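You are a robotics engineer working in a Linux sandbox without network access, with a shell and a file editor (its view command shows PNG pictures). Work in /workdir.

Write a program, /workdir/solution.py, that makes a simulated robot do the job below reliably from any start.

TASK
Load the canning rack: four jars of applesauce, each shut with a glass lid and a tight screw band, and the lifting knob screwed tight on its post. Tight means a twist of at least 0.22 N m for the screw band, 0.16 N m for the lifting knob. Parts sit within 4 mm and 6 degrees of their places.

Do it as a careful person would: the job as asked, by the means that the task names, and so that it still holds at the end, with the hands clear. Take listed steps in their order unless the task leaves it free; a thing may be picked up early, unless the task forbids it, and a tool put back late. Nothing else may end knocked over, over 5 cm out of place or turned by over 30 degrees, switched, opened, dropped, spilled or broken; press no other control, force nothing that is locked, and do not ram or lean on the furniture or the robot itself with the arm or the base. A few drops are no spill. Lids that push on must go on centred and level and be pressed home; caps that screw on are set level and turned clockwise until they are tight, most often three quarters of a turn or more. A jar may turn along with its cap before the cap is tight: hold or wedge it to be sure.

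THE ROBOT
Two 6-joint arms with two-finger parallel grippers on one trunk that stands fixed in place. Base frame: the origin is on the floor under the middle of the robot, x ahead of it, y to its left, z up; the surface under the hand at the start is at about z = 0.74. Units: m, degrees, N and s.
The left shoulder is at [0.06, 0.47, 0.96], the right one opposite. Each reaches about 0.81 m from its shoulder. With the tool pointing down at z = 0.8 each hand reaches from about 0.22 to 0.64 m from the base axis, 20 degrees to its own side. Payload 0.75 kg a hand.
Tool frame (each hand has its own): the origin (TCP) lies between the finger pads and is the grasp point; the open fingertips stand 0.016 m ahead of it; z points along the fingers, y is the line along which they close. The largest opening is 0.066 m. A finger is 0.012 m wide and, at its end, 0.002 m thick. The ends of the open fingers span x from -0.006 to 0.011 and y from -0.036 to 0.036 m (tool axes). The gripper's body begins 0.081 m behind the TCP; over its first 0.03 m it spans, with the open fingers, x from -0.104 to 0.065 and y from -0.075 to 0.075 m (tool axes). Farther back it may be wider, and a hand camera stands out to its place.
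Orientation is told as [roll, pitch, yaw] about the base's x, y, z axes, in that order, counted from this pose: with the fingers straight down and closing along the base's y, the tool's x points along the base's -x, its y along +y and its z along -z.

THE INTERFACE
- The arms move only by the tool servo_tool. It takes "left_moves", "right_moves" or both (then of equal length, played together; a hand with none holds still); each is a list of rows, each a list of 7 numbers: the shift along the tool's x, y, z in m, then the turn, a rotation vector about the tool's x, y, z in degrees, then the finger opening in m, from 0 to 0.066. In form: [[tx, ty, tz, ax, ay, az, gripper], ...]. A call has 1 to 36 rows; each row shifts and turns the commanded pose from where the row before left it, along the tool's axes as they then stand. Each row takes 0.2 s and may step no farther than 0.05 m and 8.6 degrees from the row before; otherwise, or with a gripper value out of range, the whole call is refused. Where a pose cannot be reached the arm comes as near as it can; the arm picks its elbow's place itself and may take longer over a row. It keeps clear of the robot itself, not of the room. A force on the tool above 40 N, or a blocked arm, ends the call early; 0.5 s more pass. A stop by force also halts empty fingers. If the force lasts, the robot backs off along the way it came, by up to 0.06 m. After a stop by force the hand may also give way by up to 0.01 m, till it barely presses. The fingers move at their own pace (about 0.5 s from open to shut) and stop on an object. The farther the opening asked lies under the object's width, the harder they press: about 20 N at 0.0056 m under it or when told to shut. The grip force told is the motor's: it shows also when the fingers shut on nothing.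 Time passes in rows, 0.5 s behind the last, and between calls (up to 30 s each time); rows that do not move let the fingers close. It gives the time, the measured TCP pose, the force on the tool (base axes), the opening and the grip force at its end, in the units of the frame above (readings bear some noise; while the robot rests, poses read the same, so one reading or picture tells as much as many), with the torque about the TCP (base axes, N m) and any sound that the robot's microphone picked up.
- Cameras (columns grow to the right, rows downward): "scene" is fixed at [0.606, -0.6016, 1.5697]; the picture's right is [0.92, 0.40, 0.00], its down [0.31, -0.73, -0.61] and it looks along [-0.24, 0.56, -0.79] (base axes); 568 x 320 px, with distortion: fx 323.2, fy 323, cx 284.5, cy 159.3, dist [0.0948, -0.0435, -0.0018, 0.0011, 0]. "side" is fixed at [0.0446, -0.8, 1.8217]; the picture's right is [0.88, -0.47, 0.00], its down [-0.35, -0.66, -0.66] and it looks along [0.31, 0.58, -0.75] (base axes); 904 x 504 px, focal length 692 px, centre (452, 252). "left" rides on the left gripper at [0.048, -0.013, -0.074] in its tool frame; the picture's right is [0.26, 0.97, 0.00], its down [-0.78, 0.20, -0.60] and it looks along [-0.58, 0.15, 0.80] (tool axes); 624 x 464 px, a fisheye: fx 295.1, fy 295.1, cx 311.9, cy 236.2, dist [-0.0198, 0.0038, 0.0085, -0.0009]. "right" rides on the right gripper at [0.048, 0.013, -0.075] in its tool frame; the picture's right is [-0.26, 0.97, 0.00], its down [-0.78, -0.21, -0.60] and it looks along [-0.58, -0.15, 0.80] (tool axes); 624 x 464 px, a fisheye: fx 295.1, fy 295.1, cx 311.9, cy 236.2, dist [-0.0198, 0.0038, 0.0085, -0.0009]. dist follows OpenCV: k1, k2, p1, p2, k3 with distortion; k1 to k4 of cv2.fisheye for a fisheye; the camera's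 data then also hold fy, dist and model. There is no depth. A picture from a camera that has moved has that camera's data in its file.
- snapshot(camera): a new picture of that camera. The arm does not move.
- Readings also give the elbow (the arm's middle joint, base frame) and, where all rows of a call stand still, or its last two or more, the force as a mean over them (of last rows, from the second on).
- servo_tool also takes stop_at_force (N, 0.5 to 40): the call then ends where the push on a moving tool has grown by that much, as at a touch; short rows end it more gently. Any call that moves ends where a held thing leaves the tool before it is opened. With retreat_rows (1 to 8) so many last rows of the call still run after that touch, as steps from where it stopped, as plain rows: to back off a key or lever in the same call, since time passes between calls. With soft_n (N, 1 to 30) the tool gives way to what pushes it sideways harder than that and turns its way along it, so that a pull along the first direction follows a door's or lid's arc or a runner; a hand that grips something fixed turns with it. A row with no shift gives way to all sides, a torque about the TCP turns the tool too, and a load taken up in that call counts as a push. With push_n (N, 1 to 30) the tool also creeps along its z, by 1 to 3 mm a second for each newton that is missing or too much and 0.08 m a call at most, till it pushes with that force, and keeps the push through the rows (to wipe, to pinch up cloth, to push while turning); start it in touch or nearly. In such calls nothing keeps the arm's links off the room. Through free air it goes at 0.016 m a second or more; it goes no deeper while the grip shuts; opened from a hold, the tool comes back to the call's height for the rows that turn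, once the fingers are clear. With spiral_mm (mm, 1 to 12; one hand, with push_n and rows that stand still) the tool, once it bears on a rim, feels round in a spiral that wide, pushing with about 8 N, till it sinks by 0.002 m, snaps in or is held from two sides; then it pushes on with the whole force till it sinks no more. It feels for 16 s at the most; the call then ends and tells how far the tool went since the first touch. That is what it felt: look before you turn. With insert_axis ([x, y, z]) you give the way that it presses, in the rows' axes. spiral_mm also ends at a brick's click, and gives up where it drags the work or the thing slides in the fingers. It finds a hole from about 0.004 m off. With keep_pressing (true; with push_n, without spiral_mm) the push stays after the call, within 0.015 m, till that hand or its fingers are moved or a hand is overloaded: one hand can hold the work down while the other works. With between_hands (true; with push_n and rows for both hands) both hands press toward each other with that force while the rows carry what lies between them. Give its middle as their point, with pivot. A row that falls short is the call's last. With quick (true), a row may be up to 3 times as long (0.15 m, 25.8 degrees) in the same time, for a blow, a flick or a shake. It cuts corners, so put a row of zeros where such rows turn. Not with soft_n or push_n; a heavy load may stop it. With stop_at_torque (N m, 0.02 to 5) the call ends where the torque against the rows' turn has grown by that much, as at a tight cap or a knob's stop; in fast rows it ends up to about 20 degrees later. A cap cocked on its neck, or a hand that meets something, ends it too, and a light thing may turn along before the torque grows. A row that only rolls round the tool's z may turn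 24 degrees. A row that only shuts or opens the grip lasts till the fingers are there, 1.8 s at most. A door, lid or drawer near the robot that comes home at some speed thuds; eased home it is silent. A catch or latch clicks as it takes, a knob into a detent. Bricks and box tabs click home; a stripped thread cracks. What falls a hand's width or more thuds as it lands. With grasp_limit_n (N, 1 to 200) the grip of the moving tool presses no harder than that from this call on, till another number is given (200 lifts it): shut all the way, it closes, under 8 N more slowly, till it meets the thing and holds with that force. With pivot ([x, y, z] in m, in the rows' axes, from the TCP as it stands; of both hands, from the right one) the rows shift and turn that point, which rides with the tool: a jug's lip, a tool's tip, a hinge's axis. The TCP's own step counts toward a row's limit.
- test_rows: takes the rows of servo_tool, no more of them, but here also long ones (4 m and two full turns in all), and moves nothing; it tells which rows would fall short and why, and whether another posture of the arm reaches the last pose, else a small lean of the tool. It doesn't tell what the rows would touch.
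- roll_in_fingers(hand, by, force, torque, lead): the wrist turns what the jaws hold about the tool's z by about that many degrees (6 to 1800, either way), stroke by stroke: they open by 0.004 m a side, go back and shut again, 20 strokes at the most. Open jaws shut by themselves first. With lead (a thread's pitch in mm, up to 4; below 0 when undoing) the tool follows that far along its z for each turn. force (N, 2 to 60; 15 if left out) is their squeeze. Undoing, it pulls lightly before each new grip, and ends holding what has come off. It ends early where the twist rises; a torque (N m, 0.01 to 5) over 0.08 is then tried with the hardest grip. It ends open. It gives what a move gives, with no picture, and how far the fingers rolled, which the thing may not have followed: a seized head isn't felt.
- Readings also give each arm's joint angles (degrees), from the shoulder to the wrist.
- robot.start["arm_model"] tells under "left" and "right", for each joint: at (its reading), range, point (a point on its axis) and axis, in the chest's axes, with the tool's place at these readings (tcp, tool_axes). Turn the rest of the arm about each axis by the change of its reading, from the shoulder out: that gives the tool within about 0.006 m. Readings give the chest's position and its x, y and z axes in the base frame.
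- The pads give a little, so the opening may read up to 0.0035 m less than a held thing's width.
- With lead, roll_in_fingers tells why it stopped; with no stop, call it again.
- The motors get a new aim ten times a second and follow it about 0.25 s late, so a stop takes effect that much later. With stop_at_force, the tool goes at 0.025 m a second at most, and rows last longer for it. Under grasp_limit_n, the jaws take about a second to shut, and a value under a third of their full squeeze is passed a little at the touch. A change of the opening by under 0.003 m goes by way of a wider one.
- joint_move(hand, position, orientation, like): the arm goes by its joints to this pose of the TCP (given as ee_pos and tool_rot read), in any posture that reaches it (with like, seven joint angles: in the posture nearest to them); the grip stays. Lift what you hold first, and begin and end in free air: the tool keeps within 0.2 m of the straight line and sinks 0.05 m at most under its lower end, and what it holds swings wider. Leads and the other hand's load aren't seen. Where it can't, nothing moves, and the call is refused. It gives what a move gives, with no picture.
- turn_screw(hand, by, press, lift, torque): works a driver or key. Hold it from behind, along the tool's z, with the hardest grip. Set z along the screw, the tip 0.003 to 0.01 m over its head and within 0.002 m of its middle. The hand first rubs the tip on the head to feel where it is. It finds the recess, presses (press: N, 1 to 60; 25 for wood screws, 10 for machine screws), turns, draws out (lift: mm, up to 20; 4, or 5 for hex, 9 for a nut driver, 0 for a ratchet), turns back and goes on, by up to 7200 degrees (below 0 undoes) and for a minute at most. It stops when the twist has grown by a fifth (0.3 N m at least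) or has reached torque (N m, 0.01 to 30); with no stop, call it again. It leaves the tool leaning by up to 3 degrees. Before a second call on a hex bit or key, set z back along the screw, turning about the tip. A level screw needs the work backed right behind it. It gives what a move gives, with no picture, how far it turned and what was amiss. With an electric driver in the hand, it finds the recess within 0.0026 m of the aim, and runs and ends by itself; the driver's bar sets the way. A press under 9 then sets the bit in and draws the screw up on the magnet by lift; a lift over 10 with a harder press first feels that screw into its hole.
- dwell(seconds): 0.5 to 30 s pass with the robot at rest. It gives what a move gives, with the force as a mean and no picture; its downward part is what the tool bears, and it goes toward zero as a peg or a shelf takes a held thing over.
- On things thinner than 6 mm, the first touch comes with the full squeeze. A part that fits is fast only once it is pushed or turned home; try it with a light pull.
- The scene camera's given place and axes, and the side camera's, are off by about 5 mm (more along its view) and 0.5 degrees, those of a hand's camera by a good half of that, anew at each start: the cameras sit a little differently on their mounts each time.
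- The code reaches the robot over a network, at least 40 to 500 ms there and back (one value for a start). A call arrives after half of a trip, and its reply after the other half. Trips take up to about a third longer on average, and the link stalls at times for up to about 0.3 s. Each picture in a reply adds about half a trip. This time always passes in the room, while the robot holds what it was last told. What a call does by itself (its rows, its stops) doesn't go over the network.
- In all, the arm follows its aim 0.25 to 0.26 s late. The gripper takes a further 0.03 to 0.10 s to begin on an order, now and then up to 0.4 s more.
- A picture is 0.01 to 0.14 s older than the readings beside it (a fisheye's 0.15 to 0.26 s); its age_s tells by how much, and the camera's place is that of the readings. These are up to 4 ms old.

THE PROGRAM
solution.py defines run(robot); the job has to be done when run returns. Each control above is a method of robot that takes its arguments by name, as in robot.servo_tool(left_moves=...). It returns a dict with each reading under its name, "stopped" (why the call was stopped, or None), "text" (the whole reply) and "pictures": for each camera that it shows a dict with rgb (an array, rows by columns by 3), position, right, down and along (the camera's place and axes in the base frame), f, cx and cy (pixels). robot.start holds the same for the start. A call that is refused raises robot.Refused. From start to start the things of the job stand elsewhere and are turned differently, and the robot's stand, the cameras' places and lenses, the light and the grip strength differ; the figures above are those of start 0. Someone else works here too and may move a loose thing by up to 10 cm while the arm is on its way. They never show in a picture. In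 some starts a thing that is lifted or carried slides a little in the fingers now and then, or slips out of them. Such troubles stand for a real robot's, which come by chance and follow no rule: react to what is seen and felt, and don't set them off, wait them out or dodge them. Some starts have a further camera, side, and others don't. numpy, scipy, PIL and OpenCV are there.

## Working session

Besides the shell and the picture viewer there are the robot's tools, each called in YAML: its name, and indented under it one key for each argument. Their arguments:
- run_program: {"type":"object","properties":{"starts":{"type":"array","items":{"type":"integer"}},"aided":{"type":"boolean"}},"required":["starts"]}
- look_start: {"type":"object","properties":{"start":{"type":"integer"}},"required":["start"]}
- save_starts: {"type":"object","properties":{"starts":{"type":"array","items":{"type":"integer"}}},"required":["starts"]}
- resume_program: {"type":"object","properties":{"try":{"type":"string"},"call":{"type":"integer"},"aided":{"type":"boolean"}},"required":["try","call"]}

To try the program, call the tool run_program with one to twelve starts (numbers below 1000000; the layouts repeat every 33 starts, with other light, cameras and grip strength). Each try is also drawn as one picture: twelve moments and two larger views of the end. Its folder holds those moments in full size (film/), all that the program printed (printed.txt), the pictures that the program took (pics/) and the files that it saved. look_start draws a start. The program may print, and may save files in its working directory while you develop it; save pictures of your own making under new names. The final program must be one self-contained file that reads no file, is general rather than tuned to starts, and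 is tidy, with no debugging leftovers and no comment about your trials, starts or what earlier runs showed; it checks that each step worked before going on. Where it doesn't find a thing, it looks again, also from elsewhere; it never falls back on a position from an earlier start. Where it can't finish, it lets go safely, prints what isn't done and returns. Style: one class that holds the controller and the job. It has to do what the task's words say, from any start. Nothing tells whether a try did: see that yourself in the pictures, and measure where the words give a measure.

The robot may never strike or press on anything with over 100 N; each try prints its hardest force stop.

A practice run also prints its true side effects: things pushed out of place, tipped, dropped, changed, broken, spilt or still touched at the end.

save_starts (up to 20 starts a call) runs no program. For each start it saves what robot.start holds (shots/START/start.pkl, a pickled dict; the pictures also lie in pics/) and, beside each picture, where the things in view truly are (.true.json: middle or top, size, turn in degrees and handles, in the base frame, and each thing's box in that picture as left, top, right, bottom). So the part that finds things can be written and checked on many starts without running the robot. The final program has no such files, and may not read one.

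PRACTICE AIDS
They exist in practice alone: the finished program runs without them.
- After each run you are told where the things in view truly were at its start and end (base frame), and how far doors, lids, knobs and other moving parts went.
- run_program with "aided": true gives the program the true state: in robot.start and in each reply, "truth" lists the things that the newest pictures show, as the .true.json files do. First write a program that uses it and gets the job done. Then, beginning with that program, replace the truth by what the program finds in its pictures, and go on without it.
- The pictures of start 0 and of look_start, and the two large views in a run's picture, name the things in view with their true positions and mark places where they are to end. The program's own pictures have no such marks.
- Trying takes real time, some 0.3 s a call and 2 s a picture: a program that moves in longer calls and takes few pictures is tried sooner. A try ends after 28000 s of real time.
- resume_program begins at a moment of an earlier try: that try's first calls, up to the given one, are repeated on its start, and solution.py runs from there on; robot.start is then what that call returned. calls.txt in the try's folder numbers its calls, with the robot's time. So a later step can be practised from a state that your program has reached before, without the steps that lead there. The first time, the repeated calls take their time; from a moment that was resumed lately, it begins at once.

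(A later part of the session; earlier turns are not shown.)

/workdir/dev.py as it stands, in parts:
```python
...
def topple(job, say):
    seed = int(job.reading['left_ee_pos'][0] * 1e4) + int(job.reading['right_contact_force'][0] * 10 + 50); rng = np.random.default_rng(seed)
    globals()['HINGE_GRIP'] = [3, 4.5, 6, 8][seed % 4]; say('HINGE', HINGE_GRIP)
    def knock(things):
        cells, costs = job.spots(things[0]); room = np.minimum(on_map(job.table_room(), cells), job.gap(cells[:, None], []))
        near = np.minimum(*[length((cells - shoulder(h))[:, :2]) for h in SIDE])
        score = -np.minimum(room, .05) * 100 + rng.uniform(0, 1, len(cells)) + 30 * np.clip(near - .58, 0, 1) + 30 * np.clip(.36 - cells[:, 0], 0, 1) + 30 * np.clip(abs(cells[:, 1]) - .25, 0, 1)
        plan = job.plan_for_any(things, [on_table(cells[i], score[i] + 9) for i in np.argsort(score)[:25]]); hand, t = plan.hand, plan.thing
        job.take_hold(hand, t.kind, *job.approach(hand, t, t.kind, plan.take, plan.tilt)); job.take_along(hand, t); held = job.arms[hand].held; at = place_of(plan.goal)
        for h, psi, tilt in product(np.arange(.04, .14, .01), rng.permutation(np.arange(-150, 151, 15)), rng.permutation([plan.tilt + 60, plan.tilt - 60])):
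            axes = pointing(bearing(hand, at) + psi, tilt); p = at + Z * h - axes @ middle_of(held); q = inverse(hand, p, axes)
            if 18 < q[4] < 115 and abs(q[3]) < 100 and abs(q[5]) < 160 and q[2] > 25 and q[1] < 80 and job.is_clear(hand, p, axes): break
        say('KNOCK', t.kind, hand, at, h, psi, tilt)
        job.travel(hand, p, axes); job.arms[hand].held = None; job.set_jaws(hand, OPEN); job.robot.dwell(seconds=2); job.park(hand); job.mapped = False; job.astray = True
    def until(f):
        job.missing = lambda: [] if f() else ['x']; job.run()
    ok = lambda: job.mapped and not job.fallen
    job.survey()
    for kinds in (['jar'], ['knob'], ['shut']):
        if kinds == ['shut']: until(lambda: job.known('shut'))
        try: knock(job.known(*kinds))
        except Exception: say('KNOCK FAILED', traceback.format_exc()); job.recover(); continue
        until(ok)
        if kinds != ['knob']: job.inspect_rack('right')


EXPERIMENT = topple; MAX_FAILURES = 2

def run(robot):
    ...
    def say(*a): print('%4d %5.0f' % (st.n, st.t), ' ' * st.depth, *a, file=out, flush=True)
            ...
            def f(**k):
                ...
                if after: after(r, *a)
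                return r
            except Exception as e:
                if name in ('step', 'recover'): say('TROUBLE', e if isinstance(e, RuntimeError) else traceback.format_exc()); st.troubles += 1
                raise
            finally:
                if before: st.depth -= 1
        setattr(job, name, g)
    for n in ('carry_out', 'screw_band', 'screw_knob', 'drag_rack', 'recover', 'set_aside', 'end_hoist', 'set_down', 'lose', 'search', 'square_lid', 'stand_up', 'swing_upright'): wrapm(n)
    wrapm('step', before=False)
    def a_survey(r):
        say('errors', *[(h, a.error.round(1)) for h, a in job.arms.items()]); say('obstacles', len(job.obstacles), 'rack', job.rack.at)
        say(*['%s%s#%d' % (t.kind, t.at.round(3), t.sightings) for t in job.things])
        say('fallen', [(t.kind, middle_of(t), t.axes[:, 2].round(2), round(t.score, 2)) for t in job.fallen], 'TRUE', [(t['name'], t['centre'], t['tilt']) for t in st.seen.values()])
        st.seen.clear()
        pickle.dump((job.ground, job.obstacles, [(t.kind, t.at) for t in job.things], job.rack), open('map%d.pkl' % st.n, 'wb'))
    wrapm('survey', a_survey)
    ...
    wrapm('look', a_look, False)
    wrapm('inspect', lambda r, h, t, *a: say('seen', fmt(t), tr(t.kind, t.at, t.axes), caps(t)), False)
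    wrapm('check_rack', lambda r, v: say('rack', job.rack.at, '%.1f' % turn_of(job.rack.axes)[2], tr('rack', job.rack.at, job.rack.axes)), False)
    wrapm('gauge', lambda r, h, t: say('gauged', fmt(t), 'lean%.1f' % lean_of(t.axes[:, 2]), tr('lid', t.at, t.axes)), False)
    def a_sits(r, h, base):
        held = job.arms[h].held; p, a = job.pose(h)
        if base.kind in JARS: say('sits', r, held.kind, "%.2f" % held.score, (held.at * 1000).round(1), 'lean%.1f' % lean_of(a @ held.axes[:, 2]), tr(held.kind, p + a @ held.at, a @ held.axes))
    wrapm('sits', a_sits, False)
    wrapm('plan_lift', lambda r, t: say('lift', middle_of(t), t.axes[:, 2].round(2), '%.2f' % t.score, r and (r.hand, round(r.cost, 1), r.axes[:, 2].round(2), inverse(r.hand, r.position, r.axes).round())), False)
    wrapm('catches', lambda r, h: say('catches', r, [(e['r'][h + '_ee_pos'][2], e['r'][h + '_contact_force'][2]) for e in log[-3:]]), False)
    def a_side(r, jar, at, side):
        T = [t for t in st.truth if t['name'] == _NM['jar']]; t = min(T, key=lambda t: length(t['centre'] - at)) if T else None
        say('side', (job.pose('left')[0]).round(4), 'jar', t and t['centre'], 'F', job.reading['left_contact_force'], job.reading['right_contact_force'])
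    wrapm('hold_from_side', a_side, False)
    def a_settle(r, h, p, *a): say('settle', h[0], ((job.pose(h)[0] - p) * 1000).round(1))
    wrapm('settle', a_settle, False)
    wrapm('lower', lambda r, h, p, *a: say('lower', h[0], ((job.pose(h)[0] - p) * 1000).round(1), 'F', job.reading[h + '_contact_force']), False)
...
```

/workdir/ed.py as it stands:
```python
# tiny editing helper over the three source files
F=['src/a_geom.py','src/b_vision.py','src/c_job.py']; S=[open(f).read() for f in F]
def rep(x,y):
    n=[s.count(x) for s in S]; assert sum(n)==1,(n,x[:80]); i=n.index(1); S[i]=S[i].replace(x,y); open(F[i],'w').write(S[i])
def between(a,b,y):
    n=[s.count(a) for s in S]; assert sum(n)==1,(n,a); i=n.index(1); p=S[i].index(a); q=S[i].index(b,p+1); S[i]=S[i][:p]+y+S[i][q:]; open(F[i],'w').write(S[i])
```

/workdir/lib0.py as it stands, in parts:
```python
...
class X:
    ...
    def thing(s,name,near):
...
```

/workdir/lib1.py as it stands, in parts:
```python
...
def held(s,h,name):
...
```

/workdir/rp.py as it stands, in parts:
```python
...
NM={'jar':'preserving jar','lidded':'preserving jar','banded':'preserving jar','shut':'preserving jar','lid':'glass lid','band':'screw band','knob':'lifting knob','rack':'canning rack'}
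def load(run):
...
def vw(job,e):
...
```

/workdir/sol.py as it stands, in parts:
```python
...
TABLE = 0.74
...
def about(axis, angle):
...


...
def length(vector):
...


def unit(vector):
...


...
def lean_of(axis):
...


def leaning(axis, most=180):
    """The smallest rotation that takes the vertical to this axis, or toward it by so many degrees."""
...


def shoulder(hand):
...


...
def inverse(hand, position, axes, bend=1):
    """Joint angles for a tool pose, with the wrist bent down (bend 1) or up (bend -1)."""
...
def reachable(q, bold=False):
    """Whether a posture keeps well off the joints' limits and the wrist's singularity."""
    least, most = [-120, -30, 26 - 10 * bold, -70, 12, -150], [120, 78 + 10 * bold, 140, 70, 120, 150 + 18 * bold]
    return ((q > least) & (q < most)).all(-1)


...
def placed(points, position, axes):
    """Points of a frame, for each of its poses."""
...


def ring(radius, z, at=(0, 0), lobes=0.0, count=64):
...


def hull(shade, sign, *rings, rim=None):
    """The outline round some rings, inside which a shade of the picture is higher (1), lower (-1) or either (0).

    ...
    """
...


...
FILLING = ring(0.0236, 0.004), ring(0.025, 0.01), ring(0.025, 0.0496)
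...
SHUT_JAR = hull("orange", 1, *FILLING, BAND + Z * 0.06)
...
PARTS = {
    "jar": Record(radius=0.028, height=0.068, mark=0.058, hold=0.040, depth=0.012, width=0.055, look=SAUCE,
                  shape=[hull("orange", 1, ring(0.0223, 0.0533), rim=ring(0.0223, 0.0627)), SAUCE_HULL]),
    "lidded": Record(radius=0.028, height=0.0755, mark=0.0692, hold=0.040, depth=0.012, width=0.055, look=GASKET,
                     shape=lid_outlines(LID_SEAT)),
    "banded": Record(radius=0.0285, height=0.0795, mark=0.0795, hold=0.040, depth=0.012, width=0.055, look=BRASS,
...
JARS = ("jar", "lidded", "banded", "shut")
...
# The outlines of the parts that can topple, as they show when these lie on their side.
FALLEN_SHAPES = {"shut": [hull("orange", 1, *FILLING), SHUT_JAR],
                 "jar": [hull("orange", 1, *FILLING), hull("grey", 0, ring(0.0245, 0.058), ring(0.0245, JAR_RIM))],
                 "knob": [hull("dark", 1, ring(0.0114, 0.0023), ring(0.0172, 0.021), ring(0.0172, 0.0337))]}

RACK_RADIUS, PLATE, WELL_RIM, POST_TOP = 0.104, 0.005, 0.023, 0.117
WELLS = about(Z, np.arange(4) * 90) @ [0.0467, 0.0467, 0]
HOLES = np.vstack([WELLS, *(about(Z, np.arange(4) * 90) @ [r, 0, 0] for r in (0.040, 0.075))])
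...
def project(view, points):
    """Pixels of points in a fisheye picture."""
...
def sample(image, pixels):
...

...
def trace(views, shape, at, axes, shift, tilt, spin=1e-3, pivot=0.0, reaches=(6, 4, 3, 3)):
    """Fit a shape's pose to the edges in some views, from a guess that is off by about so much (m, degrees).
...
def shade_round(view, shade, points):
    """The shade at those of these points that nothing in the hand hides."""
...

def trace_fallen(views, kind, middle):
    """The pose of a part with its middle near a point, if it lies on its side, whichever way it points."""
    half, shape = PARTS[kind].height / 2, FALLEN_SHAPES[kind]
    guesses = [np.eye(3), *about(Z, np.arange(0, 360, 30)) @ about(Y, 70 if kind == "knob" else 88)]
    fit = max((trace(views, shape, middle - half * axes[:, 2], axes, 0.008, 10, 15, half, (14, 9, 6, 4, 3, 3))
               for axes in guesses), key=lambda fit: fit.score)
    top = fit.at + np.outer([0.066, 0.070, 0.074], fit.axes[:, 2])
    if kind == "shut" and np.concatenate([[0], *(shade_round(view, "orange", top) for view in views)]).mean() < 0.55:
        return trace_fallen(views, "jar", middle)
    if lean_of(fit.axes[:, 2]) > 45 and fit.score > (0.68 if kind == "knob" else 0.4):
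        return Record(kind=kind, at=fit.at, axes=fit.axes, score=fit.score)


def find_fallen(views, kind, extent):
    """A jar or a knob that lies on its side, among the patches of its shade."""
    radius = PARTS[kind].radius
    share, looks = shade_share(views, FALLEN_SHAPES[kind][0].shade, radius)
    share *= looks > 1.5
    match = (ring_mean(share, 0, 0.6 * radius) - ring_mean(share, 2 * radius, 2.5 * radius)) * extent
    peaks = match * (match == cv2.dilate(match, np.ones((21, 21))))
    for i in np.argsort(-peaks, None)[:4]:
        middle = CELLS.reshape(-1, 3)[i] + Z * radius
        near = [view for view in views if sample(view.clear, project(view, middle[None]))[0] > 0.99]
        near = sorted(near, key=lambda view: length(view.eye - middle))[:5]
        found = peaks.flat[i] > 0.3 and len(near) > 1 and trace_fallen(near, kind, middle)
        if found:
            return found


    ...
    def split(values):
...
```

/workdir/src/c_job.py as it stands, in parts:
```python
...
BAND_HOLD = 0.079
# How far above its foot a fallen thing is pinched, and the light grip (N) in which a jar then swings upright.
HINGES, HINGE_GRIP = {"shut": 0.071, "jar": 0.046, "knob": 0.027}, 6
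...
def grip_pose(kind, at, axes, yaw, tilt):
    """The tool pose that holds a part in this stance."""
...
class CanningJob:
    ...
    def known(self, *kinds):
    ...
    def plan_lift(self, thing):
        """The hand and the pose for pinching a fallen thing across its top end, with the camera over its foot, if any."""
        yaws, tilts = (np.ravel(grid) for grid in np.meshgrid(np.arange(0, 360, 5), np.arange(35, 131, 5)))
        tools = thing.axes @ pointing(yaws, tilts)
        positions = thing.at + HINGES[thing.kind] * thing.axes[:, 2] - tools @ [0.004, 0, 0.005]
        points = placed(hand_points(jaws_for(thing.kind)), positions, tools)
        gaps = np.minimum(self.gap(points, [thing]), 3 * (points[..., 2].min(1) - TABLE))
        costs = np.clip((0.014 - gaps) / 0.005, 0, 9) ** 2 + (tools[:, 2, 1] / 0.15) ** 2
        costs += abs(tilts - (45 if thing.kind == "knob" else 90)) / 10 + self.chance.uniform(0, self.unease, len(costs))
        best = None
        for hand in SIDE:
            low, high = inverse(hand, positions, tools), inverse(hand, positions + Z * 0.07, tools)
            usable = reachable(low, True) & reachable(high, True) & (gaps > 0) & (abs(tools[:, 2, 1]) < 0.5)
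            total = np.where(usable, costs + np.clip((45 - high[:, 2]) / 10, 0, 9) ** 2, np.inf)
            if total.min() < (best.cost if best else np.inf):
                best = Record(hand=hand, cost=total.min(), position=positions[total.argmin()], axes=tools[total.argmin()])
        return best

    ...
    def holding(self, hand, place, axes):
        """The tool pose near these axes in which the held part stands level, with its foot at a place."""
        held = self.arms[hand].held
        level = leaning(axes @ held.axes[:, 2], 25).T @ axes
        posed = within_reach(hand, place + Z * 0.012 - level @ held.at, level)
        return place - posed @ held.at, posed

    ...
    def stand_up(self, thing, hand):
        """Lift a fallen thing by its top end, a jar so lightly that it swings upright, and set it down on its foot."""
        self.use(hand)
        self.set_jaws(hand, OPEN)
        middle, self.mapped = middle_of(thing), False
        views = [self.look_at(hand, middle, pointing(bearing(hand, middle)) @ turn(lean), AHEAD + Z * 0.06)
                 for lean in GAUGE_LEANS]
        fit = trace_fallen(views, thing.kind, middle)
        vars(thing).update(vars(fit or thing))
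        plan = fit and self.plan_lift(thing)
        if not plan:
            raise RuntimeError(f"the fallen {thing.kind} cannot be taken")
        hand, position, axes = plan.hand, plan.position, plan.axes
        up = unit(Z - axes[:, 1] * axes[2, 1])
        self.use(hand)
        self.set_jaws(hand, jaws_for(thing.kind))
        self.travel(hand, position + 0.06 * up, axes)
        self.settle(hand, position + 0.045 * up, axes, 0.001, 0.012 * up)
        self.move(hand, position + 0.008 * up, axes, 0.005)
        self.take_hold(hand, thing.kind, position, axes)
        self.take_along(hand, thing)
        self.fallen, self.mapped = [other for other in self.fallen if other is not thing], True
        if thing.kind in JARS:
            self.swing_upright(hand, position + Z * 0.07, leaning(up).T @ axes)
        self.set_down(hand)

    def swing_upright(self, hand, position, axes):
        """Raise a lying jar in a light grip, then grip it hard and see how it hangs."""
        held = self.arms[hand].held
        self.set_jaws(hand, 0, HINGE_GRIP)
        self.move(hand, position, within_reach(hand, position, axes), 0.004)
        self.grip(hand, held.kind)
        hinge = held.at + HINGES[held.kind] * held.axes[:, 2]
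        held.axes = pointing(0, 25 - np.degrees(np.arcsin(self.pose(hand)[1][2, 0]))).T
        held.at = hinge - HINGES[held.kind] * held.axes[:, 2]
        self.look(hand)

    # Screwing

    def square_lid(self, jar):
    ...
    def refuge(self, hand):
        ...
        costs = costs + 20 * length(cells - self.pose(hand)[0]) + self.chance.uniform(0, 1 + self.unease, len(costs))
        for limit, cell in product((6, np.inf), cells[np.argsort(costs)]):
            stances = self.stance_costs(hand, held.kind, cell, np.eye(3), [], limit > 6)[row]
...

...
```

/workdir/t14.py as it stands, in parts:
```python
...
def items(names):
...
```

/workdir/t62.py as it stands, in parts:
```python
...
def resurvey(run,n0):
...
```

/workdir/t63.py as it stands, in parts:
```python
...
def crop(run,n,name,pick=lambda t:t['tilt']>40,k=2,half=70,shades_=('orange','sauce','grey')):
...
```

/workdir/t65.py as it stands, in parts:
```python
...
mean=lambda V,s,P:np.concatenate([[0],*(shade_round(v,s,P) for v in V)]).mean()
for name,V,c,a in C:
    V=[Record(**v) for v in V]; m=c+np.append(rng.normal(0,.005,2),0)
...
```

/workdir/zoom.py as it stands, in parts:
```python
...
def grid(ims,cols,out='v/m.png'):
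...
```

```bash
cd /workdir && sed -i 's/^for name,V,c,a in C:/for name,V,c,a in [x for x in C if x[1]][9:]:/' t65.py; python t65.py
```

```text
168:582f j n5 shut 0.60 band 0.00 jar 0.91 err [-1. -0.  1.] lean 87 cue sauce 0.14 grey 0.16
171:89f j n5 shut 0.63 band 0.00 jar 0.81 err [-2. -1.  0.] lean 97 cue sauce 0.05 grey -0.01
171:89s j n3 shut 0.61 band 0.00 jar 0.94 err [-3. -1.  2.] lean 92 cue sauce 0.08 grey 0.02
171:357f S n5 shut 0.72 band 0.85 err [ 0. -1.  1.] ang 4
171:357s S n3 shut 0.61 band 0.86 err [-0.  0.  1.] ang 1
177:85f j n5 shut 0.54 band 0.07 jar 0.78 err [-2. -1.  1.] lean 97 cue sauce 0.13 grey 0.24
177:136f j n5 shut 0.47 band 0.02 jar 0.75 err [-1. -0.  1.] lean 91 cue sauce 0.11 grey 0.14
177:136s j n3 shut 0.48 band 0.02 jar 0.78 err [-1.  0.  1.] lean 87 cue sauce 0.06 grey 0.15
177:420f S n5 shut 0.65 band 0.71 err [-1.  0. -1.] ang 1
177:420s S n3 shut 0.63 band 0.85 err [ 0. -0. -1.] ang 3
180:86f j n5 shut 0.60 band 0.00 jar 0.85 err [-3. -2. -1.] lean 88 cue sauce 0.11 grey 0.07
180:86s j n3 shut 0.54 band 0.03 jar 0.82 err [-2. -1.  2.] lean 88 cue sauce 0.18 grey 0.12
180:171f j n5 shut 0.51 band 0.02 jar 0.74 err [-1.  0.  3.] lean 92 cue sauce 0.08 grey 0.11
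180:171s j n3 shut 0.82 band 0.00 jar 0.93 err [-0.  1.  2.] lean 85 cue sauce 0.39 grey -0.02
180:216f j n5 shut 0.52 band 0.00 jar 0.77 err [-0.  1.  2.] lean 89 cue sauce 0.05 grey 0.10
180:216s j n3 shut 0.56 band 0.00 jar 0.86 err [0. 1. 2.] lean 86 cue sauce 0.16 grey 0.12
183:87f j n5 shut 0.57 band 0.00 jar 0.84 err [-1.  3.  0.] lean 89 cue sauce -0.14 grey -0.06
183:87s j n3 shut 0.50 band 0.08 jar 0.73 err [-1.  4.  2.] lean 93 cue sauce -0.10 grey 0.04
183:363f S n5 shut 0.64 band 0.74 err [-0.  0. -0.] ang 2
183:363s S n3 shut 0.65 band 0.77 err [ 1. -0.  0.] ang 2
186:85f j n5 shut 0.62 band 0.10 jar 0.89 err [-0. -2.  1.] lean 94 cue sauce 0.08 grey 0.17
186:85s j n3 shut 0.63 band 0.12 jar 0.96 err [-1. -1.  2.] lean 95 cue sauce -0.00 grey 0.07
186:174f j n5 shut 0.62 band 0.00 jar 0.90 err [-0.  1.  1.] lean 95 cue sauce 0.13 grey 0.01
186:174s j n3 shut 0.65 band 0.00 jar 0.92 err [-1.  2.  2.] lean 98 cue sauce -0.04 grey -0.01
189:86f j n5 shut 0.53 band 0.06 jar 0.83 err [-1. -3.  1.] lean 91 cue sauce 0.13 grey 0.15
189:86s j n3 shut 0.50 band 0.03 jar 0.78 err [-2. -3.  3.] lean 97 cue sauce -0.10 grey 0.12
189:312f S n5 shut 0.60 band 0.79 err [ 2. -3. -0.] ang 3
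189:312s S n3 shut 0.57 band 0.90 err [ 2. -1. -1.] ang 0
192:87f j n5 shut 0.56 band 0.08 jar 0.84 err [-3. -1.  2.] lean 93 cue sauce 0.01 grey 0.10
192:87s j n3 shut 0.54 band 0.00 jar 0.79 err [-3. -1.  2.] lean 91 cue sauce -0.07 grey 0.09
192:454f S n5 shut 0.63 band 0.86 err [ 2.  1. -3.] ang 2
192:454s S n3 shut 0.63 band 0.80 err [ 1.  1. -1.] ang 1
194:85f j n5 shut 0.59 band 0.12 jar 0.76 err [-5. -1. -0.] lean 95 cue sauce 0.09 grey 0.12
194:85s j n3 shut 0.62 band 0.13 jar 0.95 err [-5. -1.  3.] lean 97 cue sauce 0.04 grey 0.16
194:175f j n5 shut 0.55 band 0.06 jar 0.83 err [-2. -3.  1.] lean 87 cue sauce 0.21 grey 0.16
194:175s j n3 shut 0.61 band 0.00 jar 0.86 err [-1. -0. -2.] lean 99 cue sauce 0.16 grey 0.03
194:211s j n2 shut 0.60 band 0.36 jar 0.80 err [-6.  2.  1.] lean 88 cue sauce -0.19 grey -0.01
194:326f j n5 shut 0.66 band 0.12 jar 0.94 err [-2. -3.  0.] lean 89 cue sauce 0.09 grey 0.04
194:396f j n5 shut 0.59 band 0.16 jar 0.89 err [-2. -3.  2.] lean 95 cue sauce 0.03 grey 0.00
194:396s j n3 shut 0.52 band 0.05 jar 0.81 err [-2. -2.  1.] lean 86 cue sauce 0.07 grey 0.11
196:88f j n5 shut 0.57 band 0.00 jar 0.77 err [-4. -3.  3.] lean 103 cue sauce 0.25 grey 0.24
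196:142f j n5 shut 0.54 band 0.11 jar 0.82 err [-2. -0.  0.] lean 90 cue sauce 0.34 grey 0.16
196:142s j n3 shut 0.53 band 0.14 jar 0.82 err [-2. -1.  0.] lean 87 cue sauce 0.13 grey 0.14
196:223f j n5 shut 0.62 band 0.00 jar 0.90 err [-4.  0.  1.] lean 92 cue sauce 0.16 grey 0.13
196:223s j n3 shut 0.58 band 0.00 jar 0.87 err [-3.  1.  1.] lean 90 cue sauce 0.04 grey 0.09
```

```bash
cd /workdir && cat > t65.py <<'E'
from rp import *
C=pickle.load(open('/tmp/lying.pkl','rb')); rng=np.random.default_rng(0)
def fit_(V,middle):
    return max((trace(V,[hull("orange",1,*FILLING)],middle-.027*a[:,2],a,.008,10,15,.027,(14,9,6,4,3,3)) for a in about(Z,np.arange(0,360,30))@about(Y,88)),key=lambda f:f.score)
O=[]
for name,V,c,a in [x for x in C if x[1] and x[3] is None]:
    V=[Record(**v) for v in V]; f=fit_(V,c+np.append(rng.normal(0,.005,2),0)); ax=f.axes[:,2]; mid=f.at+.0268*ax; right=np.sign((c-mid)@ax); votes=[]
    for v in V:
        facing=unit(v.eye-mid)@ax; end=mid+np.sign(facing)*.025*ax
        votes.append((right*facing,shade_round(v,'orange',placed(ring(.008,0),end,f.axes)).mean()))
    O.append('%s %.2f '%(name,sum(np.sign(w)*max(abs(w)-.3,0)*(o-.4) for w,o in votes))+' '.join('%.2f/%.1f'%x for x in votes))
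print('\n'.join(O))
E
python t65.py 2>&1 | grep -v Warn
```

```text
  votes.append((right*facing,shade_round(v,'orange',placed(ring(.008,0),end,f.axes)).mean()))
  ret = ret.dtype.type(ret / rcount)
168:90f 0.00 -0.18/0.2 -0.10/0.2 0.29/0.2 -0.29/0.1 -0.11/0.0
168:90s 0.00 -0.26/0.0 0.03/1.0 0.31/0.5
168:181f -0.03 -0.11/0.1 0.21/0.4 -0.16/0.4 0.38/0.1 0.02/0.4
168:181s 0.00 -0.18/0.2 -0.24/0.1 -0.11/0.5
168:269f nan 0.06/nan 0.16/0.5 -0.20/0.2 -0.04/0.3 0.24/0.4
168:269s 0.00 -0.16/0.1 -0.18/0.2 -0.17/0.2
168:356f nan -0.17/0.4 -0.20/nan 0.03/0.6 -0.19/0.3 -0.05/0.5
168:356s 0.00 -0.16/0.3 -0.16/0.3 -0.16/0.2
168:582f 0.00 0.24/0.5 0.25/0.6 0.05/0.9 0.16/0.5 0.33/0.5
171:89f 0.03 0.07/0.6 0.40/0.7 0.10/0.6 0.14/0.6 0.25/0.7
171:89s -0.01 -0.16/0.6 0.20/0.5 0.52/0.4
177:85f 0.02 -0.27/0.0 0.46/0.5 0.19/0.5 -0.30/0.1 -0.38/0.3
177:136f nan -0.29/nan 0.34/0.4 0.19/0.6 -0.37/0.1 0.40/0.4
177:136s 0.01 0.55/0.4 0.15/0.6 -0.26/0.0
180:86f -0.02 -0.16/0.2 -0.28/0.2 -0.00/0.7 -0.14/0.0 0.36/0.0
180:86s 0.05 0.31/0.6 -0.05/0.6 -0.41/0.0
180:171f -0.04 0.30/0.2 -0.25/0.2 0.47/0.2 -0.14/0.4 -0.14/0.5
180:171s nan 0.25/0.4 -0.07/nan -0.32/nan
180:216f -0.05 0.38/0.1 -0.14/0.4 0.44/0.2 -0.20/0.4 -0.13/0.5
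180:216s 0.01 -0.40/0.3 -0.17/0.4 0.10/0.3
183:87f 0.00 0.01/1.0 0.01/0.8 0.29/0.6 -0.05/0.3 0.14/0.7
183:87s 0.03 0.31/0.5 -0.08/0.6 -0.42/0.1
186:85f 0.10 -0.21/0.1 0.26/0.7 0.46/0.6 -0.35/0.2 0.50/0.6
186:85s 0.05 -0.15/0.5 0.21/0.6 0.55/0.6
186:174f 0.00 0.20/0.7 0.25/0.7 -0.01/0.5 0.15/0.6 -0.05/0.2
186:174s 0.00 0.23/0.6 0.23/0.6 0.20/0.5
189:86f 0.01 -0.47/0.4 0.25/0.6 -0.01/0.4 0.36/0.4 -0.47/0.4
189:86s 0.04 0.24/0.5 0.62/0.5 -0.18/0.0
192:87f 0.04 -0.26/0.1 0.24/0.8 0.42/0.5 -0.40/0.4 0.48/0.5
192:87s 0.02 0.45/0.5 0.09/0.8 -0.26/0.1
194:85f 0.07 -0.51/0.5 0.44/0.5 0.17/0.5 0.60/0.6 -0.40/0.2
194:85s 0.01 -0.21/0.0 0.23/0.5 0.61/0.4
194:175f -0.02 0.18/0.4 -0.17/0.2 -0.35/0.0 0.46/0.1 -0.46/0.3
194:175s 0.00 -0.21/0.1 -0.19/0.4 -0.17/0.5
194:211s -0.42 -0.69/0.9 -0.71/1.0
194:326f 0.11 0.51/0.4 -0.14/0.2 0.15/0.3 -0.50/0.4 0.61/0.8
194:396f 0.04 -0.00/0.4 0.69/0.6 0.16/0.5 0.69/0.5 -0.56/0.6
194:396s -0.05 0.09/0.4 -0.27/0.2 0.45/0.0
196:88f -0.00 -0.15/0.1 0.17/0.5 0.54/0.4 -0.22/0.3 -0.16/0.1
196:142f 0.05 -0.53/0.3 0.16/0.4 -0.15/0.6 -0.42/0.1 -0.59/0.5
196:142s 0.03 -0.44/0.1 -0.04/0.9 0.35/0.2
196:223f 0.02 -0.37/0.2 0.22/0.7 0.25/0.6 -0.43/0.4 0.14/0.5
196:223s 0.01 0.41/0.5 0.07/0.7 -0.24/0.2
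```

```bash
cd /workdir && cat > t66.py <<'E'
from t63 import *
L=[(189,91),(171,94),(194,403),(194,405),(186,90),(177,143),(183,90),(183,92),(183,94),(186,177),(186,179),(186,181)]
grid([crop('036_start%d'%s,n,'jar',shades_=('orange','sauce','dark')) for s,n in L],6)
E
python t66.py
```

```text
(no output)
```

View /workdir/v/m.png

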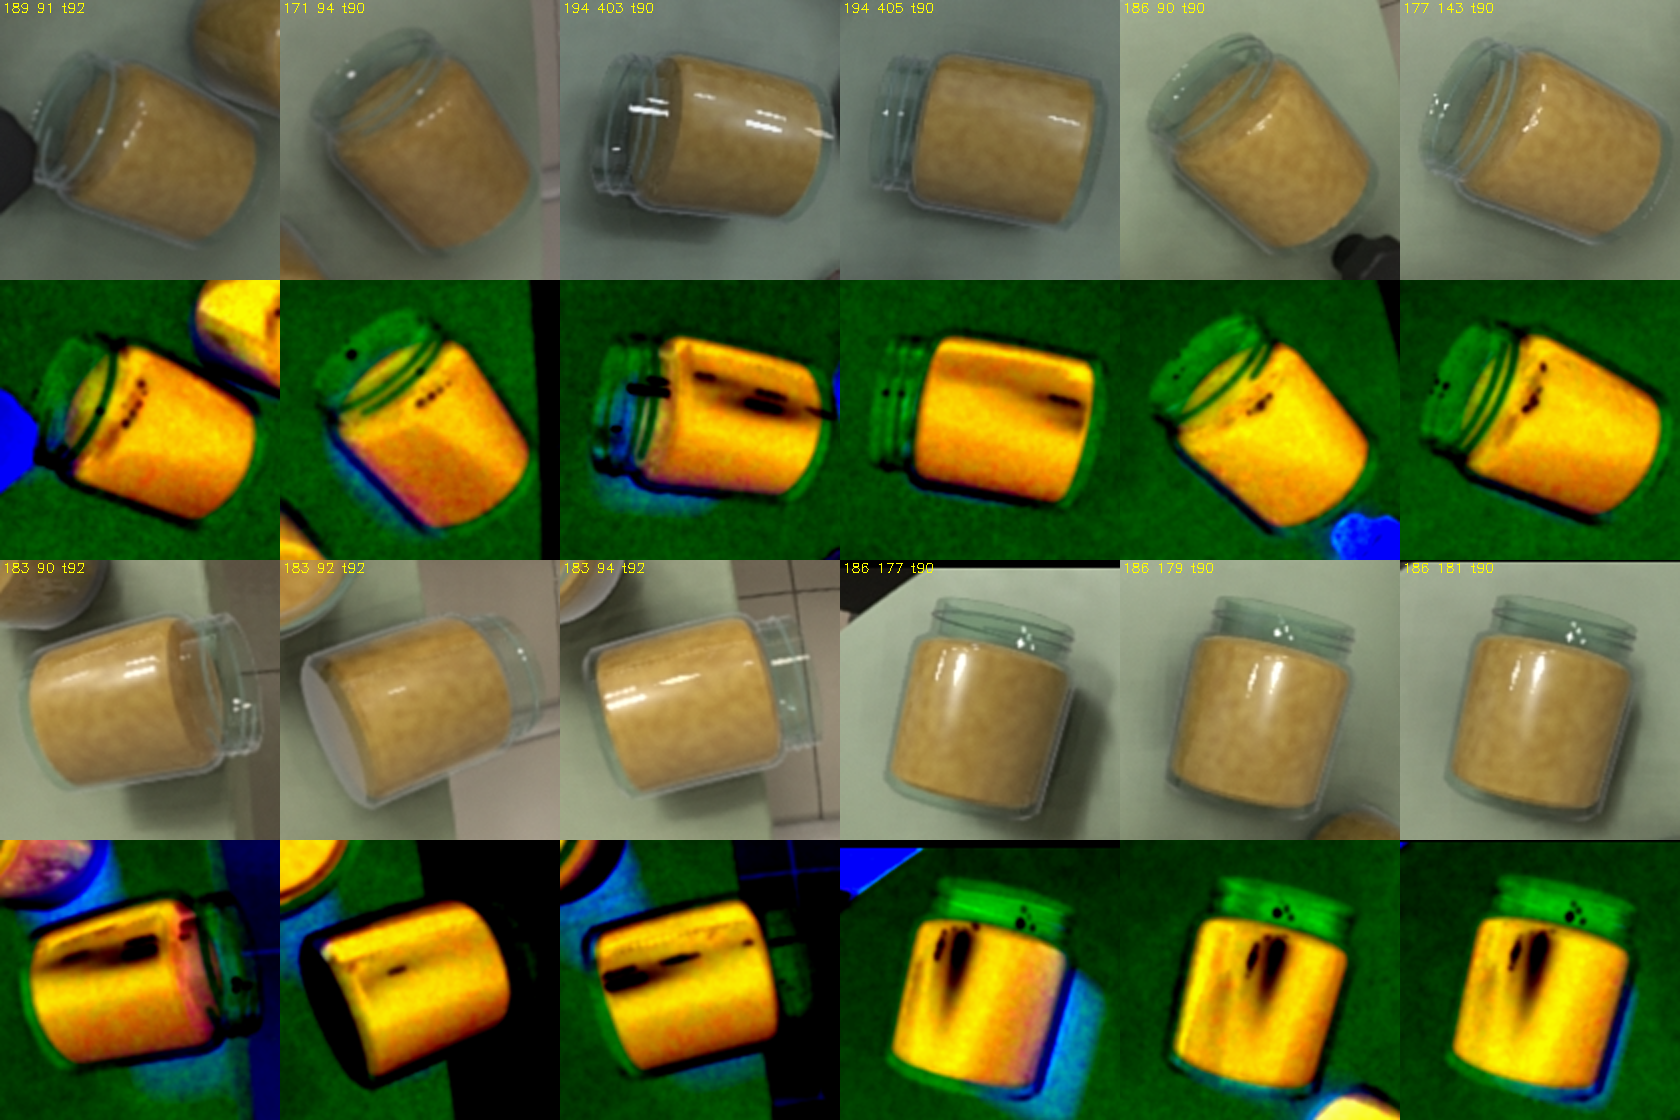

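```bash
cd /workdir && cat > t65.py <<'E'
from rp import *
C=pickle.load(open('/tmp/lying.pkl','rb')); rng=np.random.default_rng(0)
F=hull("orange",1,*FILLING)
def fit_(V,middle):
    return max((trace(V,[F],middle-.027*a[:,2],a,.008,10,15,.027,(14,9,6,4,3,3)) for a in about(Z,np.arange(0,360,30))@about(Y,88)),key=lambda f:f.score)
mean=lambda V,s,P:np.concatenate([[0],*(shade_round(v,s,P) for v in V)]).mean()
R=[];N=[]
for name,V,c,a in [x for x in C if len(x[1])>2 and x[3] is None]:
    V=[Record(**v) for v in V]; f=fit_(V,c+np.append(rng.normal(0,.005,2),0)); ax=f.axes[:,2]; mid=f.at+.0268*ax; right=np.sign((c-mid)@ax); row=[]
    for sg in (right,-right):
        A=leaning(sg*ax); at=mid-.0268*A[:,2]; r=[]
        for s,z,rad in (('sauce',.058,.012),('sauce',.063,.012),('sauce',.067,.015),('sauce',.078,.015),('grey',.0,.012),('grey',.003,.008),('grey',-.003,.012),('grey',-.012,.012)): r.append(mean(V,s,placed(ring(rad,z),at,A)))
        for h in (hull('sauce',1,ring(.0235,.056),ring(.0245,.068)),hull('grey',1,ring(.023,0)),hull('sauce',0,ring(.0235,.056),ring(.0245,.068))):
            r.append(trace(V,[h],at,A,.0015,3,3,.027,(4,3)).score)
        row.append(r)
    R.append(np.subtract(*row)); N.append(name)
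R=np.array(R); print(len(R)); print((R>0).mean(0)); print(R.mean(0)/R.std(0))
for w in ([0,1,0,-1,0,0,0,0,0,0,0],[0,1,0,-1,1,0,0,-1,0,0,0],[0,1,0,-.7,0,1,0,-.7,0,0,0],[0,0,0,0,0,0,0,0,1,1,0],[0,0,0,0,0,1,0,0,1,0,0],[0,0,0,0,0,1,0,0,0,0,1]):
    x=R@w; print(w,(x>0).mean().round(2),(x.mean()/x.std()).round(2),[n for n,y in zip(N,x) if y<=0])
E
python t65.py 2>&1 | grep -v Warn
```

```text
42
[0.9286 0.8571 0.7857 0.4762 0.8571 0.7857 0.881  0.7143 0.9048 0.7619 0.8571]
[ 1.3074  0.9811  0.5862 -0.0217  1.2825  0.9372  1.4079  0.2393  1.1107  0.9987  0.9008]
[0, 1, 0, -1, 0, 0, 0, 0, 0, 0, 0] 0.88 0.95 ['168:356s', '180:171f', '180:216f', '180:216s', '194:175s']
[0, 1, 0, -1, 1, 0, 0, -1, 0, 0, 0] 0.86 0.92 ['168:356s', '168:582f', '180:171f', '180:216f', '180:216s', '194:175s']
[0, 1, 0, -0.7, 0, 1, 0, -0.7, 0, 0, 0] 0.86 1.06 ['168:356s', '168:582f', '180:171f', '180:216f', '180:216s', '194:175s']
[0, 0, 0, 0, 0, 0, 0, 0, 1, 1, 0] 0.88 1.3 ['168:356s', '180:171s', '183:87f', '194:326f', '194:396f']
[0, 0, 0, 0, 0, 1, 0, 0, 1, 0, 0] 0.93 1.39 ['180:171f', '180:216f', '194:326f']
[0, 0, 0, 0, 0, 1, 0, 0, 0, 0, 1] 0.95 1.41 ['171:89s', '196:88f']
```

```bash
cd /workdir && sed -i 's/^for w in .*/for w in ([1,0,0,0,0,0,1,0,0,0,0],[1,0,0,0,0,0,1.5,0,0,0,0],[1,0,0,0,0,0,1,0,0,0,.5],[1,0,0,0,0,0,1,0,.5,0,0]):/' t65.py && python t65.py 2>&1 | tail -4
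cat > t67.py <<'E'
from rp import *
# which tilt-60 stances are reachable for a set-down
for r in (.35,.45,.55,.62):
    at=shoulder('left')+about(Z,-50)@X*r; at[2]=TABLE
    for tilt in (50,60):
        y=np.arange(0,121,10); p,t=grip_pose('jar',at,np.eye(3),-50+y,np.full(len(y),tilt)); q=inverse('left',p,t)
        print(r,tilt,' '.join('%d:%d/%d/%d/%d'%(a,b[2],b[3],b[4],b[5]) for a,b in zip(y[::2],q[::2])))
E
python t67.py
```

```text
[1, 0, 0, 0, 0, 0, 1, 0, 0, 0, 0] 0.98 1.98 ['183:87f']
[1, 0, 0, 0, 0, 0, 1.5, 0, 0, 0, 0] 0.98 1.96 ['183:87f']
[1, 0, 0, 0, 0, 0, 1, 0, 0, 0, 0.5] 0.98 2.54 ['183:87f']
[1, 0, 0, 0, 0, 0, 1, 0, 0.5, 0, 0] 0.98 2.05 ['183:87f']
0.35 50 0:140/-180/44/-180 20:137/141/43/-173 40:129/105/44/-162 60:119/77/51/-152 80:107/57/61/-148 100:95/43/72/-149 120:84/31/83/-153
0.35 60 0:142/180/65/180 20:138/143/61/178 40:129/109/57/-172 60:117/81/61/-161 80:104/61/69/-154 100:91/46/81/-152 120:79/34/92/-154
0.45 50 0:120/-180/29/180 20:117/134/32/-159 40:109/97/39/-143 60:97/72/52/-135 80:83/55/66/-134 100:68/43/81/-136 120:52/33/96/-141
0.45 60 0:122/180/47/-180 20:119/142/47/-169 40:110/107/50/-156 60:97/80/60/-145 80:81/61/73/-139 100:64/49/89/-138 120:45/39/106/-140
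0.55 50 0:97/180/15/-180 20:93/115/22/-136 40:84/83/37/-121 60:70/64/55/-117 80:51/52/74/-117 100:19/44/98/-116 120:0/40/117/-122
0.55 60 0:100/-180/31/180 20:96/134/35/-155 40:86/98/45/-137 60:70/75/61/-127 80:48/60/80/-121 100:0/55/108/-110 120:0/48/121/-121
0.62 50 0:77/-180/4/180 20:74/89/19/-107 40:63/69/39/-102 60:44/57/61/-102 80:0/49/90/-95 100:0/46/104/-108 120:0/40/117/-121
0.62 60 0:82/-180/20/180 20:78/122/27/-139 40:66/88/43/-120 60:44/69/63/-111 80:0/59/91/-98 100:0/55/107/-108 120:0/49/121/-119
```

```bash
cd /workdir && python - <<'E'
from ed import *
between('FALLEN_SHAPES = ','\nRACK_RADIUS, PLATE','''FALLEN_SHAPES = {"shut": [hull("orange", 1, *FILLING), SHUT_JAR], "jar": [hull("orange", 1, *FILLING)],
                 "knob": [hull("dark", 1, ring(0.0114, 0.0023), ring(0.0172, 0.021), ring(0.0172, 0.0337))]}
FALLEN_SCORES = {"shut": 0.45, "jar": 0.6, "knob": 0.66}
''')
between('def trace_fallen(','def find_fallen(','''def trace_fallen(views, kind, middle):
    """The pose of a part with its middle near a point, if it lies on its side, whichever way it points."""
    def mean(shade, points, fit):
        return np.concatenate([[0], *(shade_round(view, shade, placed(points, fit.at, fit.axes)) for view in views)]).mean()

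    half, shape = PARTS[kind].height / 2, FALLEN_SHAPES[kind]
    guesses = [np.eye(3), *about(Z, np.arange(0, 360, 30)) @ about(Y, 70 if kind == "knob" else 88)]
    fit = max((trace(views, shape, middle - half * axes[:, 2], axes, 0.008, 10, 15, half, (14, 9, 6, 4, 3, 3))
               for axes in guesses), key=lambda fit: fit.score)
    if kind == "shut" and mean("orange", ring(0.022, 0.071), fit) < 0.5:
        return trace_fallen(views, "jar", middle)
    if not 45 < lean_of(fit.axes[:, 2]) < 135 or fit.score < FALLEN_SCORES[kind]:
        return None
    if kind == "jar":
        # The filling looks alike from both ends, but the neck is greenish and the bottom grey.
        flipped = Record(at=fit.at + 0.0536 * fit.axes[:, 2], axes=fit.axes @ about(X, 180))
        fit = max(fit, flipped, key=lambda fit: mean("sauce", ring(0.012, 0.058), fit) + mean("grey", ring(0.012, -0.003), fit))
    return Record(kind=kind, at=fit.at, axes=fit.axes)


''')
rep("[-120, -30, 26 - 10 * bold, -70, 12, -150], [120, 78 + 10 * bold, 140, 70, 120, 150 + 18 * bold]",
    "np.array([[-120, -30, 26, -70, 12, -150], [120, 78, 140, 70, 120, 150]])\n    if bold:\n        least, most = least - [0, 0, 10, 30, 0, 18], most + [0, 10, 0, 30, 0, 18]")
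between('# How far above its foot a fallen','MAX_FAILURES','')
between('    def swing_upright(','    # Screwing','')
rep('''        if thing.kind in JARS:
            self.swing_upright(hand, position + Z * 0.07, leaning(up).T @ axes)
''','')
rep('"""Lift a fallen thing by its top end, a jar so lightly that it swings upright, and set it down on its foot."""','"""Take a thing that lies on its side, and set it down on its foot."""')
rep('"""The hand and the pose for pinching a fallen thing across its top end, with the camera over its foot, if any."""','"""The hand and the pose in which to take a fallen thing, as much from its top end as can be, if any."""')
rep("np.arange(35, 131, 5)","np.arange(35, 91, 5)")
rep("thing.at + HINGES[thing.kind] * thing.axes[:, 2]","thing.at + PARTS[thing.kind].hold * thing.axes[:, 2]")
rep('costs += abs(tilts - (45 if thing.kind == "knob" else 90)) / 10 + self','costs += np.clip(tilts - 55, 0, 90) / 4 + self')
rep('''        level = leaning(axes @ held.axes[:, 2], 25).T @ axes
''','''        level = leaning(axes @ held.axes[:, 2], np.clip(65 - lean_of(-axes[:, 2]), 0, 25)).T @ axes
''')
rep("for limit, cell in product((6, np.inf), cells","for limit, cell in product((6, 10, np.inf), cells")
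s=open('dev.py').read()
s=s.replace(", round(t.score, 2)) for t in job.fallen",") for t in job.fallen").replace(" '%.2f' % t.score, r and"," r and").replace(", 'swing_upright'","")
s=s.replace("    globals()['HINGE_GRIP'] = [3, 4.5, 6, 8][seed % 4]; say('HINGE', HINGE_GRIP)\n","")
open('dev.py','w').write(s)
E
cat > t68.py <<'E'
from t62 import *
import re
from multiprocessing import Pool
def one(a):
    run,n=a; job=load(run); E=[e for e in job.snaps if e.n<=n][-16:]
    T={t['name']:t for e in E for t in e.truth if t['tilt']>40 and t['centre'][2]>.7 and t['name'] in('preserving jar','lifting knob')}
    try: job=resurvey(run,E[0].n)
    except RuntimeError as e: return '%s %d %s'%(run,n,e)
    s='%s:%d jars %d knobs %d | '%(run[-3:],n,len(job.known(*JARS)),len(job.known('knob')))+' '.join('%s t%d'%(k.split()[1],t['tilt']) for k,t in T.items())+' | '
    for t in job.fallen:
        u=T.get(NM[t.kind]); r=job.plan_lift(t); c=t.at+t.axes[:,2]*(.017 if t.kind=='knob' else .034)
        s+='%s %s %s; '%(t.kind,'err%.0f'%(1000*length(c-u['centre'])) if u else 'FALSE',r and '%s c%.1f t%.0f'%(r.hand,r.cost,np.degrees(np.arccos(-r.axes[:,2]@t.axes[:,2]))))
    return s
if __name__=='__main__':
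    A=[(d[5:],int(m[1])) for d in sorted(glob.glob('runs/036*')) for m in list(re.finditer(r'(?m)^ *(\d+) +\d+ +fallen',open(d+'/ev.txt').read()))[1:]]
    print('\n'.join(Pool(2).map(one,A,1)))
E
time python t68.py
```

```text
165:103 jars 4 knobs 0 | knob t180 | 
165:316 jars 4 knobs 0 | jar t82 knob t180 | 
168:90 jars 3 knobs 1 | jar t90 | jar err3 left c0.0 t55; 
168:181 jars 3 knobs 0 | jar t90 | jar err2 left c0.5 t55; 
168:269 jars 3 knobs 0 | jar t90 | jar err3 left c3.6 t55; 
168:356 jars 3 knobs 0 | jar t90 | jar err2 left c12.5 t90; 
168:582 jars 2 knobs 0 | jar t90 | shut err543 right c6.5 t55; 
171:89 jars 3 knobs 1 | jar t90 | jar err2 left c1.3 t35; 
171:174 jars 3 knobs 0 | jar t180 knob t180 | 
171:357 jars 2 knobs 0 | jar t180 knob t180 | shut err95 left c5.3 t60; 
174:87 jars 3 knobs 1 |  | 
174:140 jars 3 knobs 0 |  | 
177:85 jars 4 knobs 1 | jar t90 | 
177:136 jars 3 knobs 1 | jar t90 knob t180 | jar err2 left c0.0 t40; 
177:221 jars 3 knobs 1 | jar t180 knob t180 | 
177:420 jars 3 knobs 1 | jar t89 knob t180 | shut err1 left c0.0 t45; 
180:86 jars 3 knobs 1 | jar t90 | jar err5 left c0.6 t50; 
180:171 jars 3 knobs 0 | jar t92 knob t71 | jar err3 None; knob err3 left c3.3 t55; 
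180:216 jars 3 knobs 0 | jar t92 knob t71 | jar err2 None; knob err5 left c2.9 t55; 
180:297 jars 3 knobs 0 | jar t159 knob t69 | 
180:497 jars 3 knobs 0 | jar t159 knob t69 | shut err335 right c0.0 t40; 
183:87 jars 3 knobs 1 | jar t92 | jar err11 None; 
183:175 jars 4 knobs 1 | knob t180 | 
183:363 jars 3 knobs 0 | jar t90 knob t180 | shut err0 left c5.8 t75; 
186:85 jars 3 knobs 1 | jar t90 | jar err2 left c0.0 t40; 
186:174 jars 3 knobs 0 | jar t90 knob t180 | jar err1 left c3.2 t65; 
186:256 jars 5 knobs 0 | jar t180 knob t180 | 
186:303 jars 5 knobs 0 | jar t180 knob t180 | 
189:86 jars 3 knobs 0 | jar t92 | jar err4 left c6.3 t75; 
189:312 jars 3 knobs 1 | jar t90 | shut err3 right c4.2 t55; 
192:87 jars 3 knobs 0 | jar t92 | jar err4 left c0.2 t55; 
192:171 jars 3 knobs 1 | jar t180 knob t180 | 
192:220 jars 3 knobs 1 | jar t180 knob t180 | 
192:454 jars 3 knobs 1 | jar t88 knob t180 | shut err1 right c0.0 t55; 
194:85 jars 3 knobs 1 | jar t90 | jar err3 left c4.0 t55; 
194:175 jars 3 knobs 0 | jar t90 knob t69 | jar err4 right c0.0 t55; knob err3 None; 
194:326 jars 4 knobs 1 | jar t90 | 
194:396 jars 3 knobs 1 | jar t90 | jar err4 right c0.0 t40; 
196:88 jars 4 knobs 1 | jar t90 | 
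196:142 jars 3 knobs 1 | jar t90 knob t180 | jar err3 left c2.0 t55; 
196:223 jars 3 knobs 1 | jar t92 knob t180 | jar err4 left c4.3 t70; 
196:305 jars 4 knobs 1 | jar t180 knob t180 | 
real	5m53.670s
user	11m9.256s
sys	0m2.878s
```

```bash
cd /workdir && cat > t69.py <<'E'
# standing things: how often does trace_fallen call them lying?
from rp import *
from multiprocessing import Pool
import re
def one(run):
    job=load(run); out=[]; ends=[int(m[1]) for m in re.finditer(r'(?m)^ *(\d+) +\d+ +errors',open(f'runs/{run}/ev.txt').read())]
    for n in (ends[:1]+ends[1:][-1:]):
        S=[e for e in job.snaps if e.n<=n][-16:]; V=[vw(job,e) for e in S]; T=[t for e in S for t in e.truth]; done=[]
        for t in T:
            c=np.array(t['centre'])
            if t['name'] in (NM['jar'],NM['knob']) and t['tilt']<5 and c[2]<.777 and all(length(c-d)>.02 for d in done):
                done.append(c); kind='shut' if t['name']==NM['jar'] else 'knob'; m=np.append(c[:2],TABLE+PARTS[kind].radius)
                near=sorted([v for v in V if sample(v.clear,project(v,m[None]))[0]>.99],key=lambda v:length(v.eye-m))[:5]
                if len(near)>1: f=trace_fallen(near,kind,m); out.append((kind,run[-3:],n,f and (f.kind,round(lean_of(f.axes[:,2])))))
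    return out
if __name__=='__main__':
    O=sum(Pool(2).map(one,[d[5:] for r in sys.argv[1:] for d in sorted(glob.glob(f'runs/{r}*'))],1),[])
    for k in('shut','knob'): print(k,sum(o[0]==k for o in O),[o[1:] for o in O if o[0]==k and o[3]])
E
time python t69.py 035 036
```

```text
shut 140 []
knob 32 []
real	1m31.614s
user	2m41.974s
sys	0m1.325s
```

```bash
cd /workdir && grep -n "astray\|fallen" src/c_job.py
```

```text
112:        self.things, self.fallen, self.obstacles = [], [], []
115:        self.calibrated = self.mapped = self.astray = self.knob_on = self.knob_tight = False
269:        solids = [solid_of(thing) for thing in self.things + self.fallen if not any(thing is other for other in without)]
445:                and (found.kind in LOOSE or lean_of(-sight) > 28) and not self.is_fallen(found))
447:    def is_fallen(self, found):
450:                   for thing in self.fallen)
533:        self.fallen = []
547:        self.note_fallen(views)
548:        for view, thing in product(views, self.things + self.fallen):
552:    def note_fallen(self, views):
553:        """Look for a jar or a knob that has toppled, once one of them has gone astray."""
558:        self.fallen = list(filter(None, (find_fallen(views, kind, free) for kind in wanted if self.astray)))
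559:        self.things = [thing for thing in self.things if not self.is_fallen(thing)]
597:        circles = [(x, y, radius + margin) for x, y, radius, _ in map(solid_of, self.things + self.fallen)]
680:        """The hand and the pose in which to take a fallen thing, as much from its top end as can be, if any."""
859:        fit = trace_fallen(views, thing.kind, middle)
863:            raise RuntimeError(f"the fallen {thing.kind} cannot be taken")
873:        self.fallen, self.mapped = [other for other in self.fallen if other is not thing], True
1092:        for thing in self.fallen:
1119:        self.reading, self.squared, self.astray = self.robot.dwell(seconds=0.5), None, True
```

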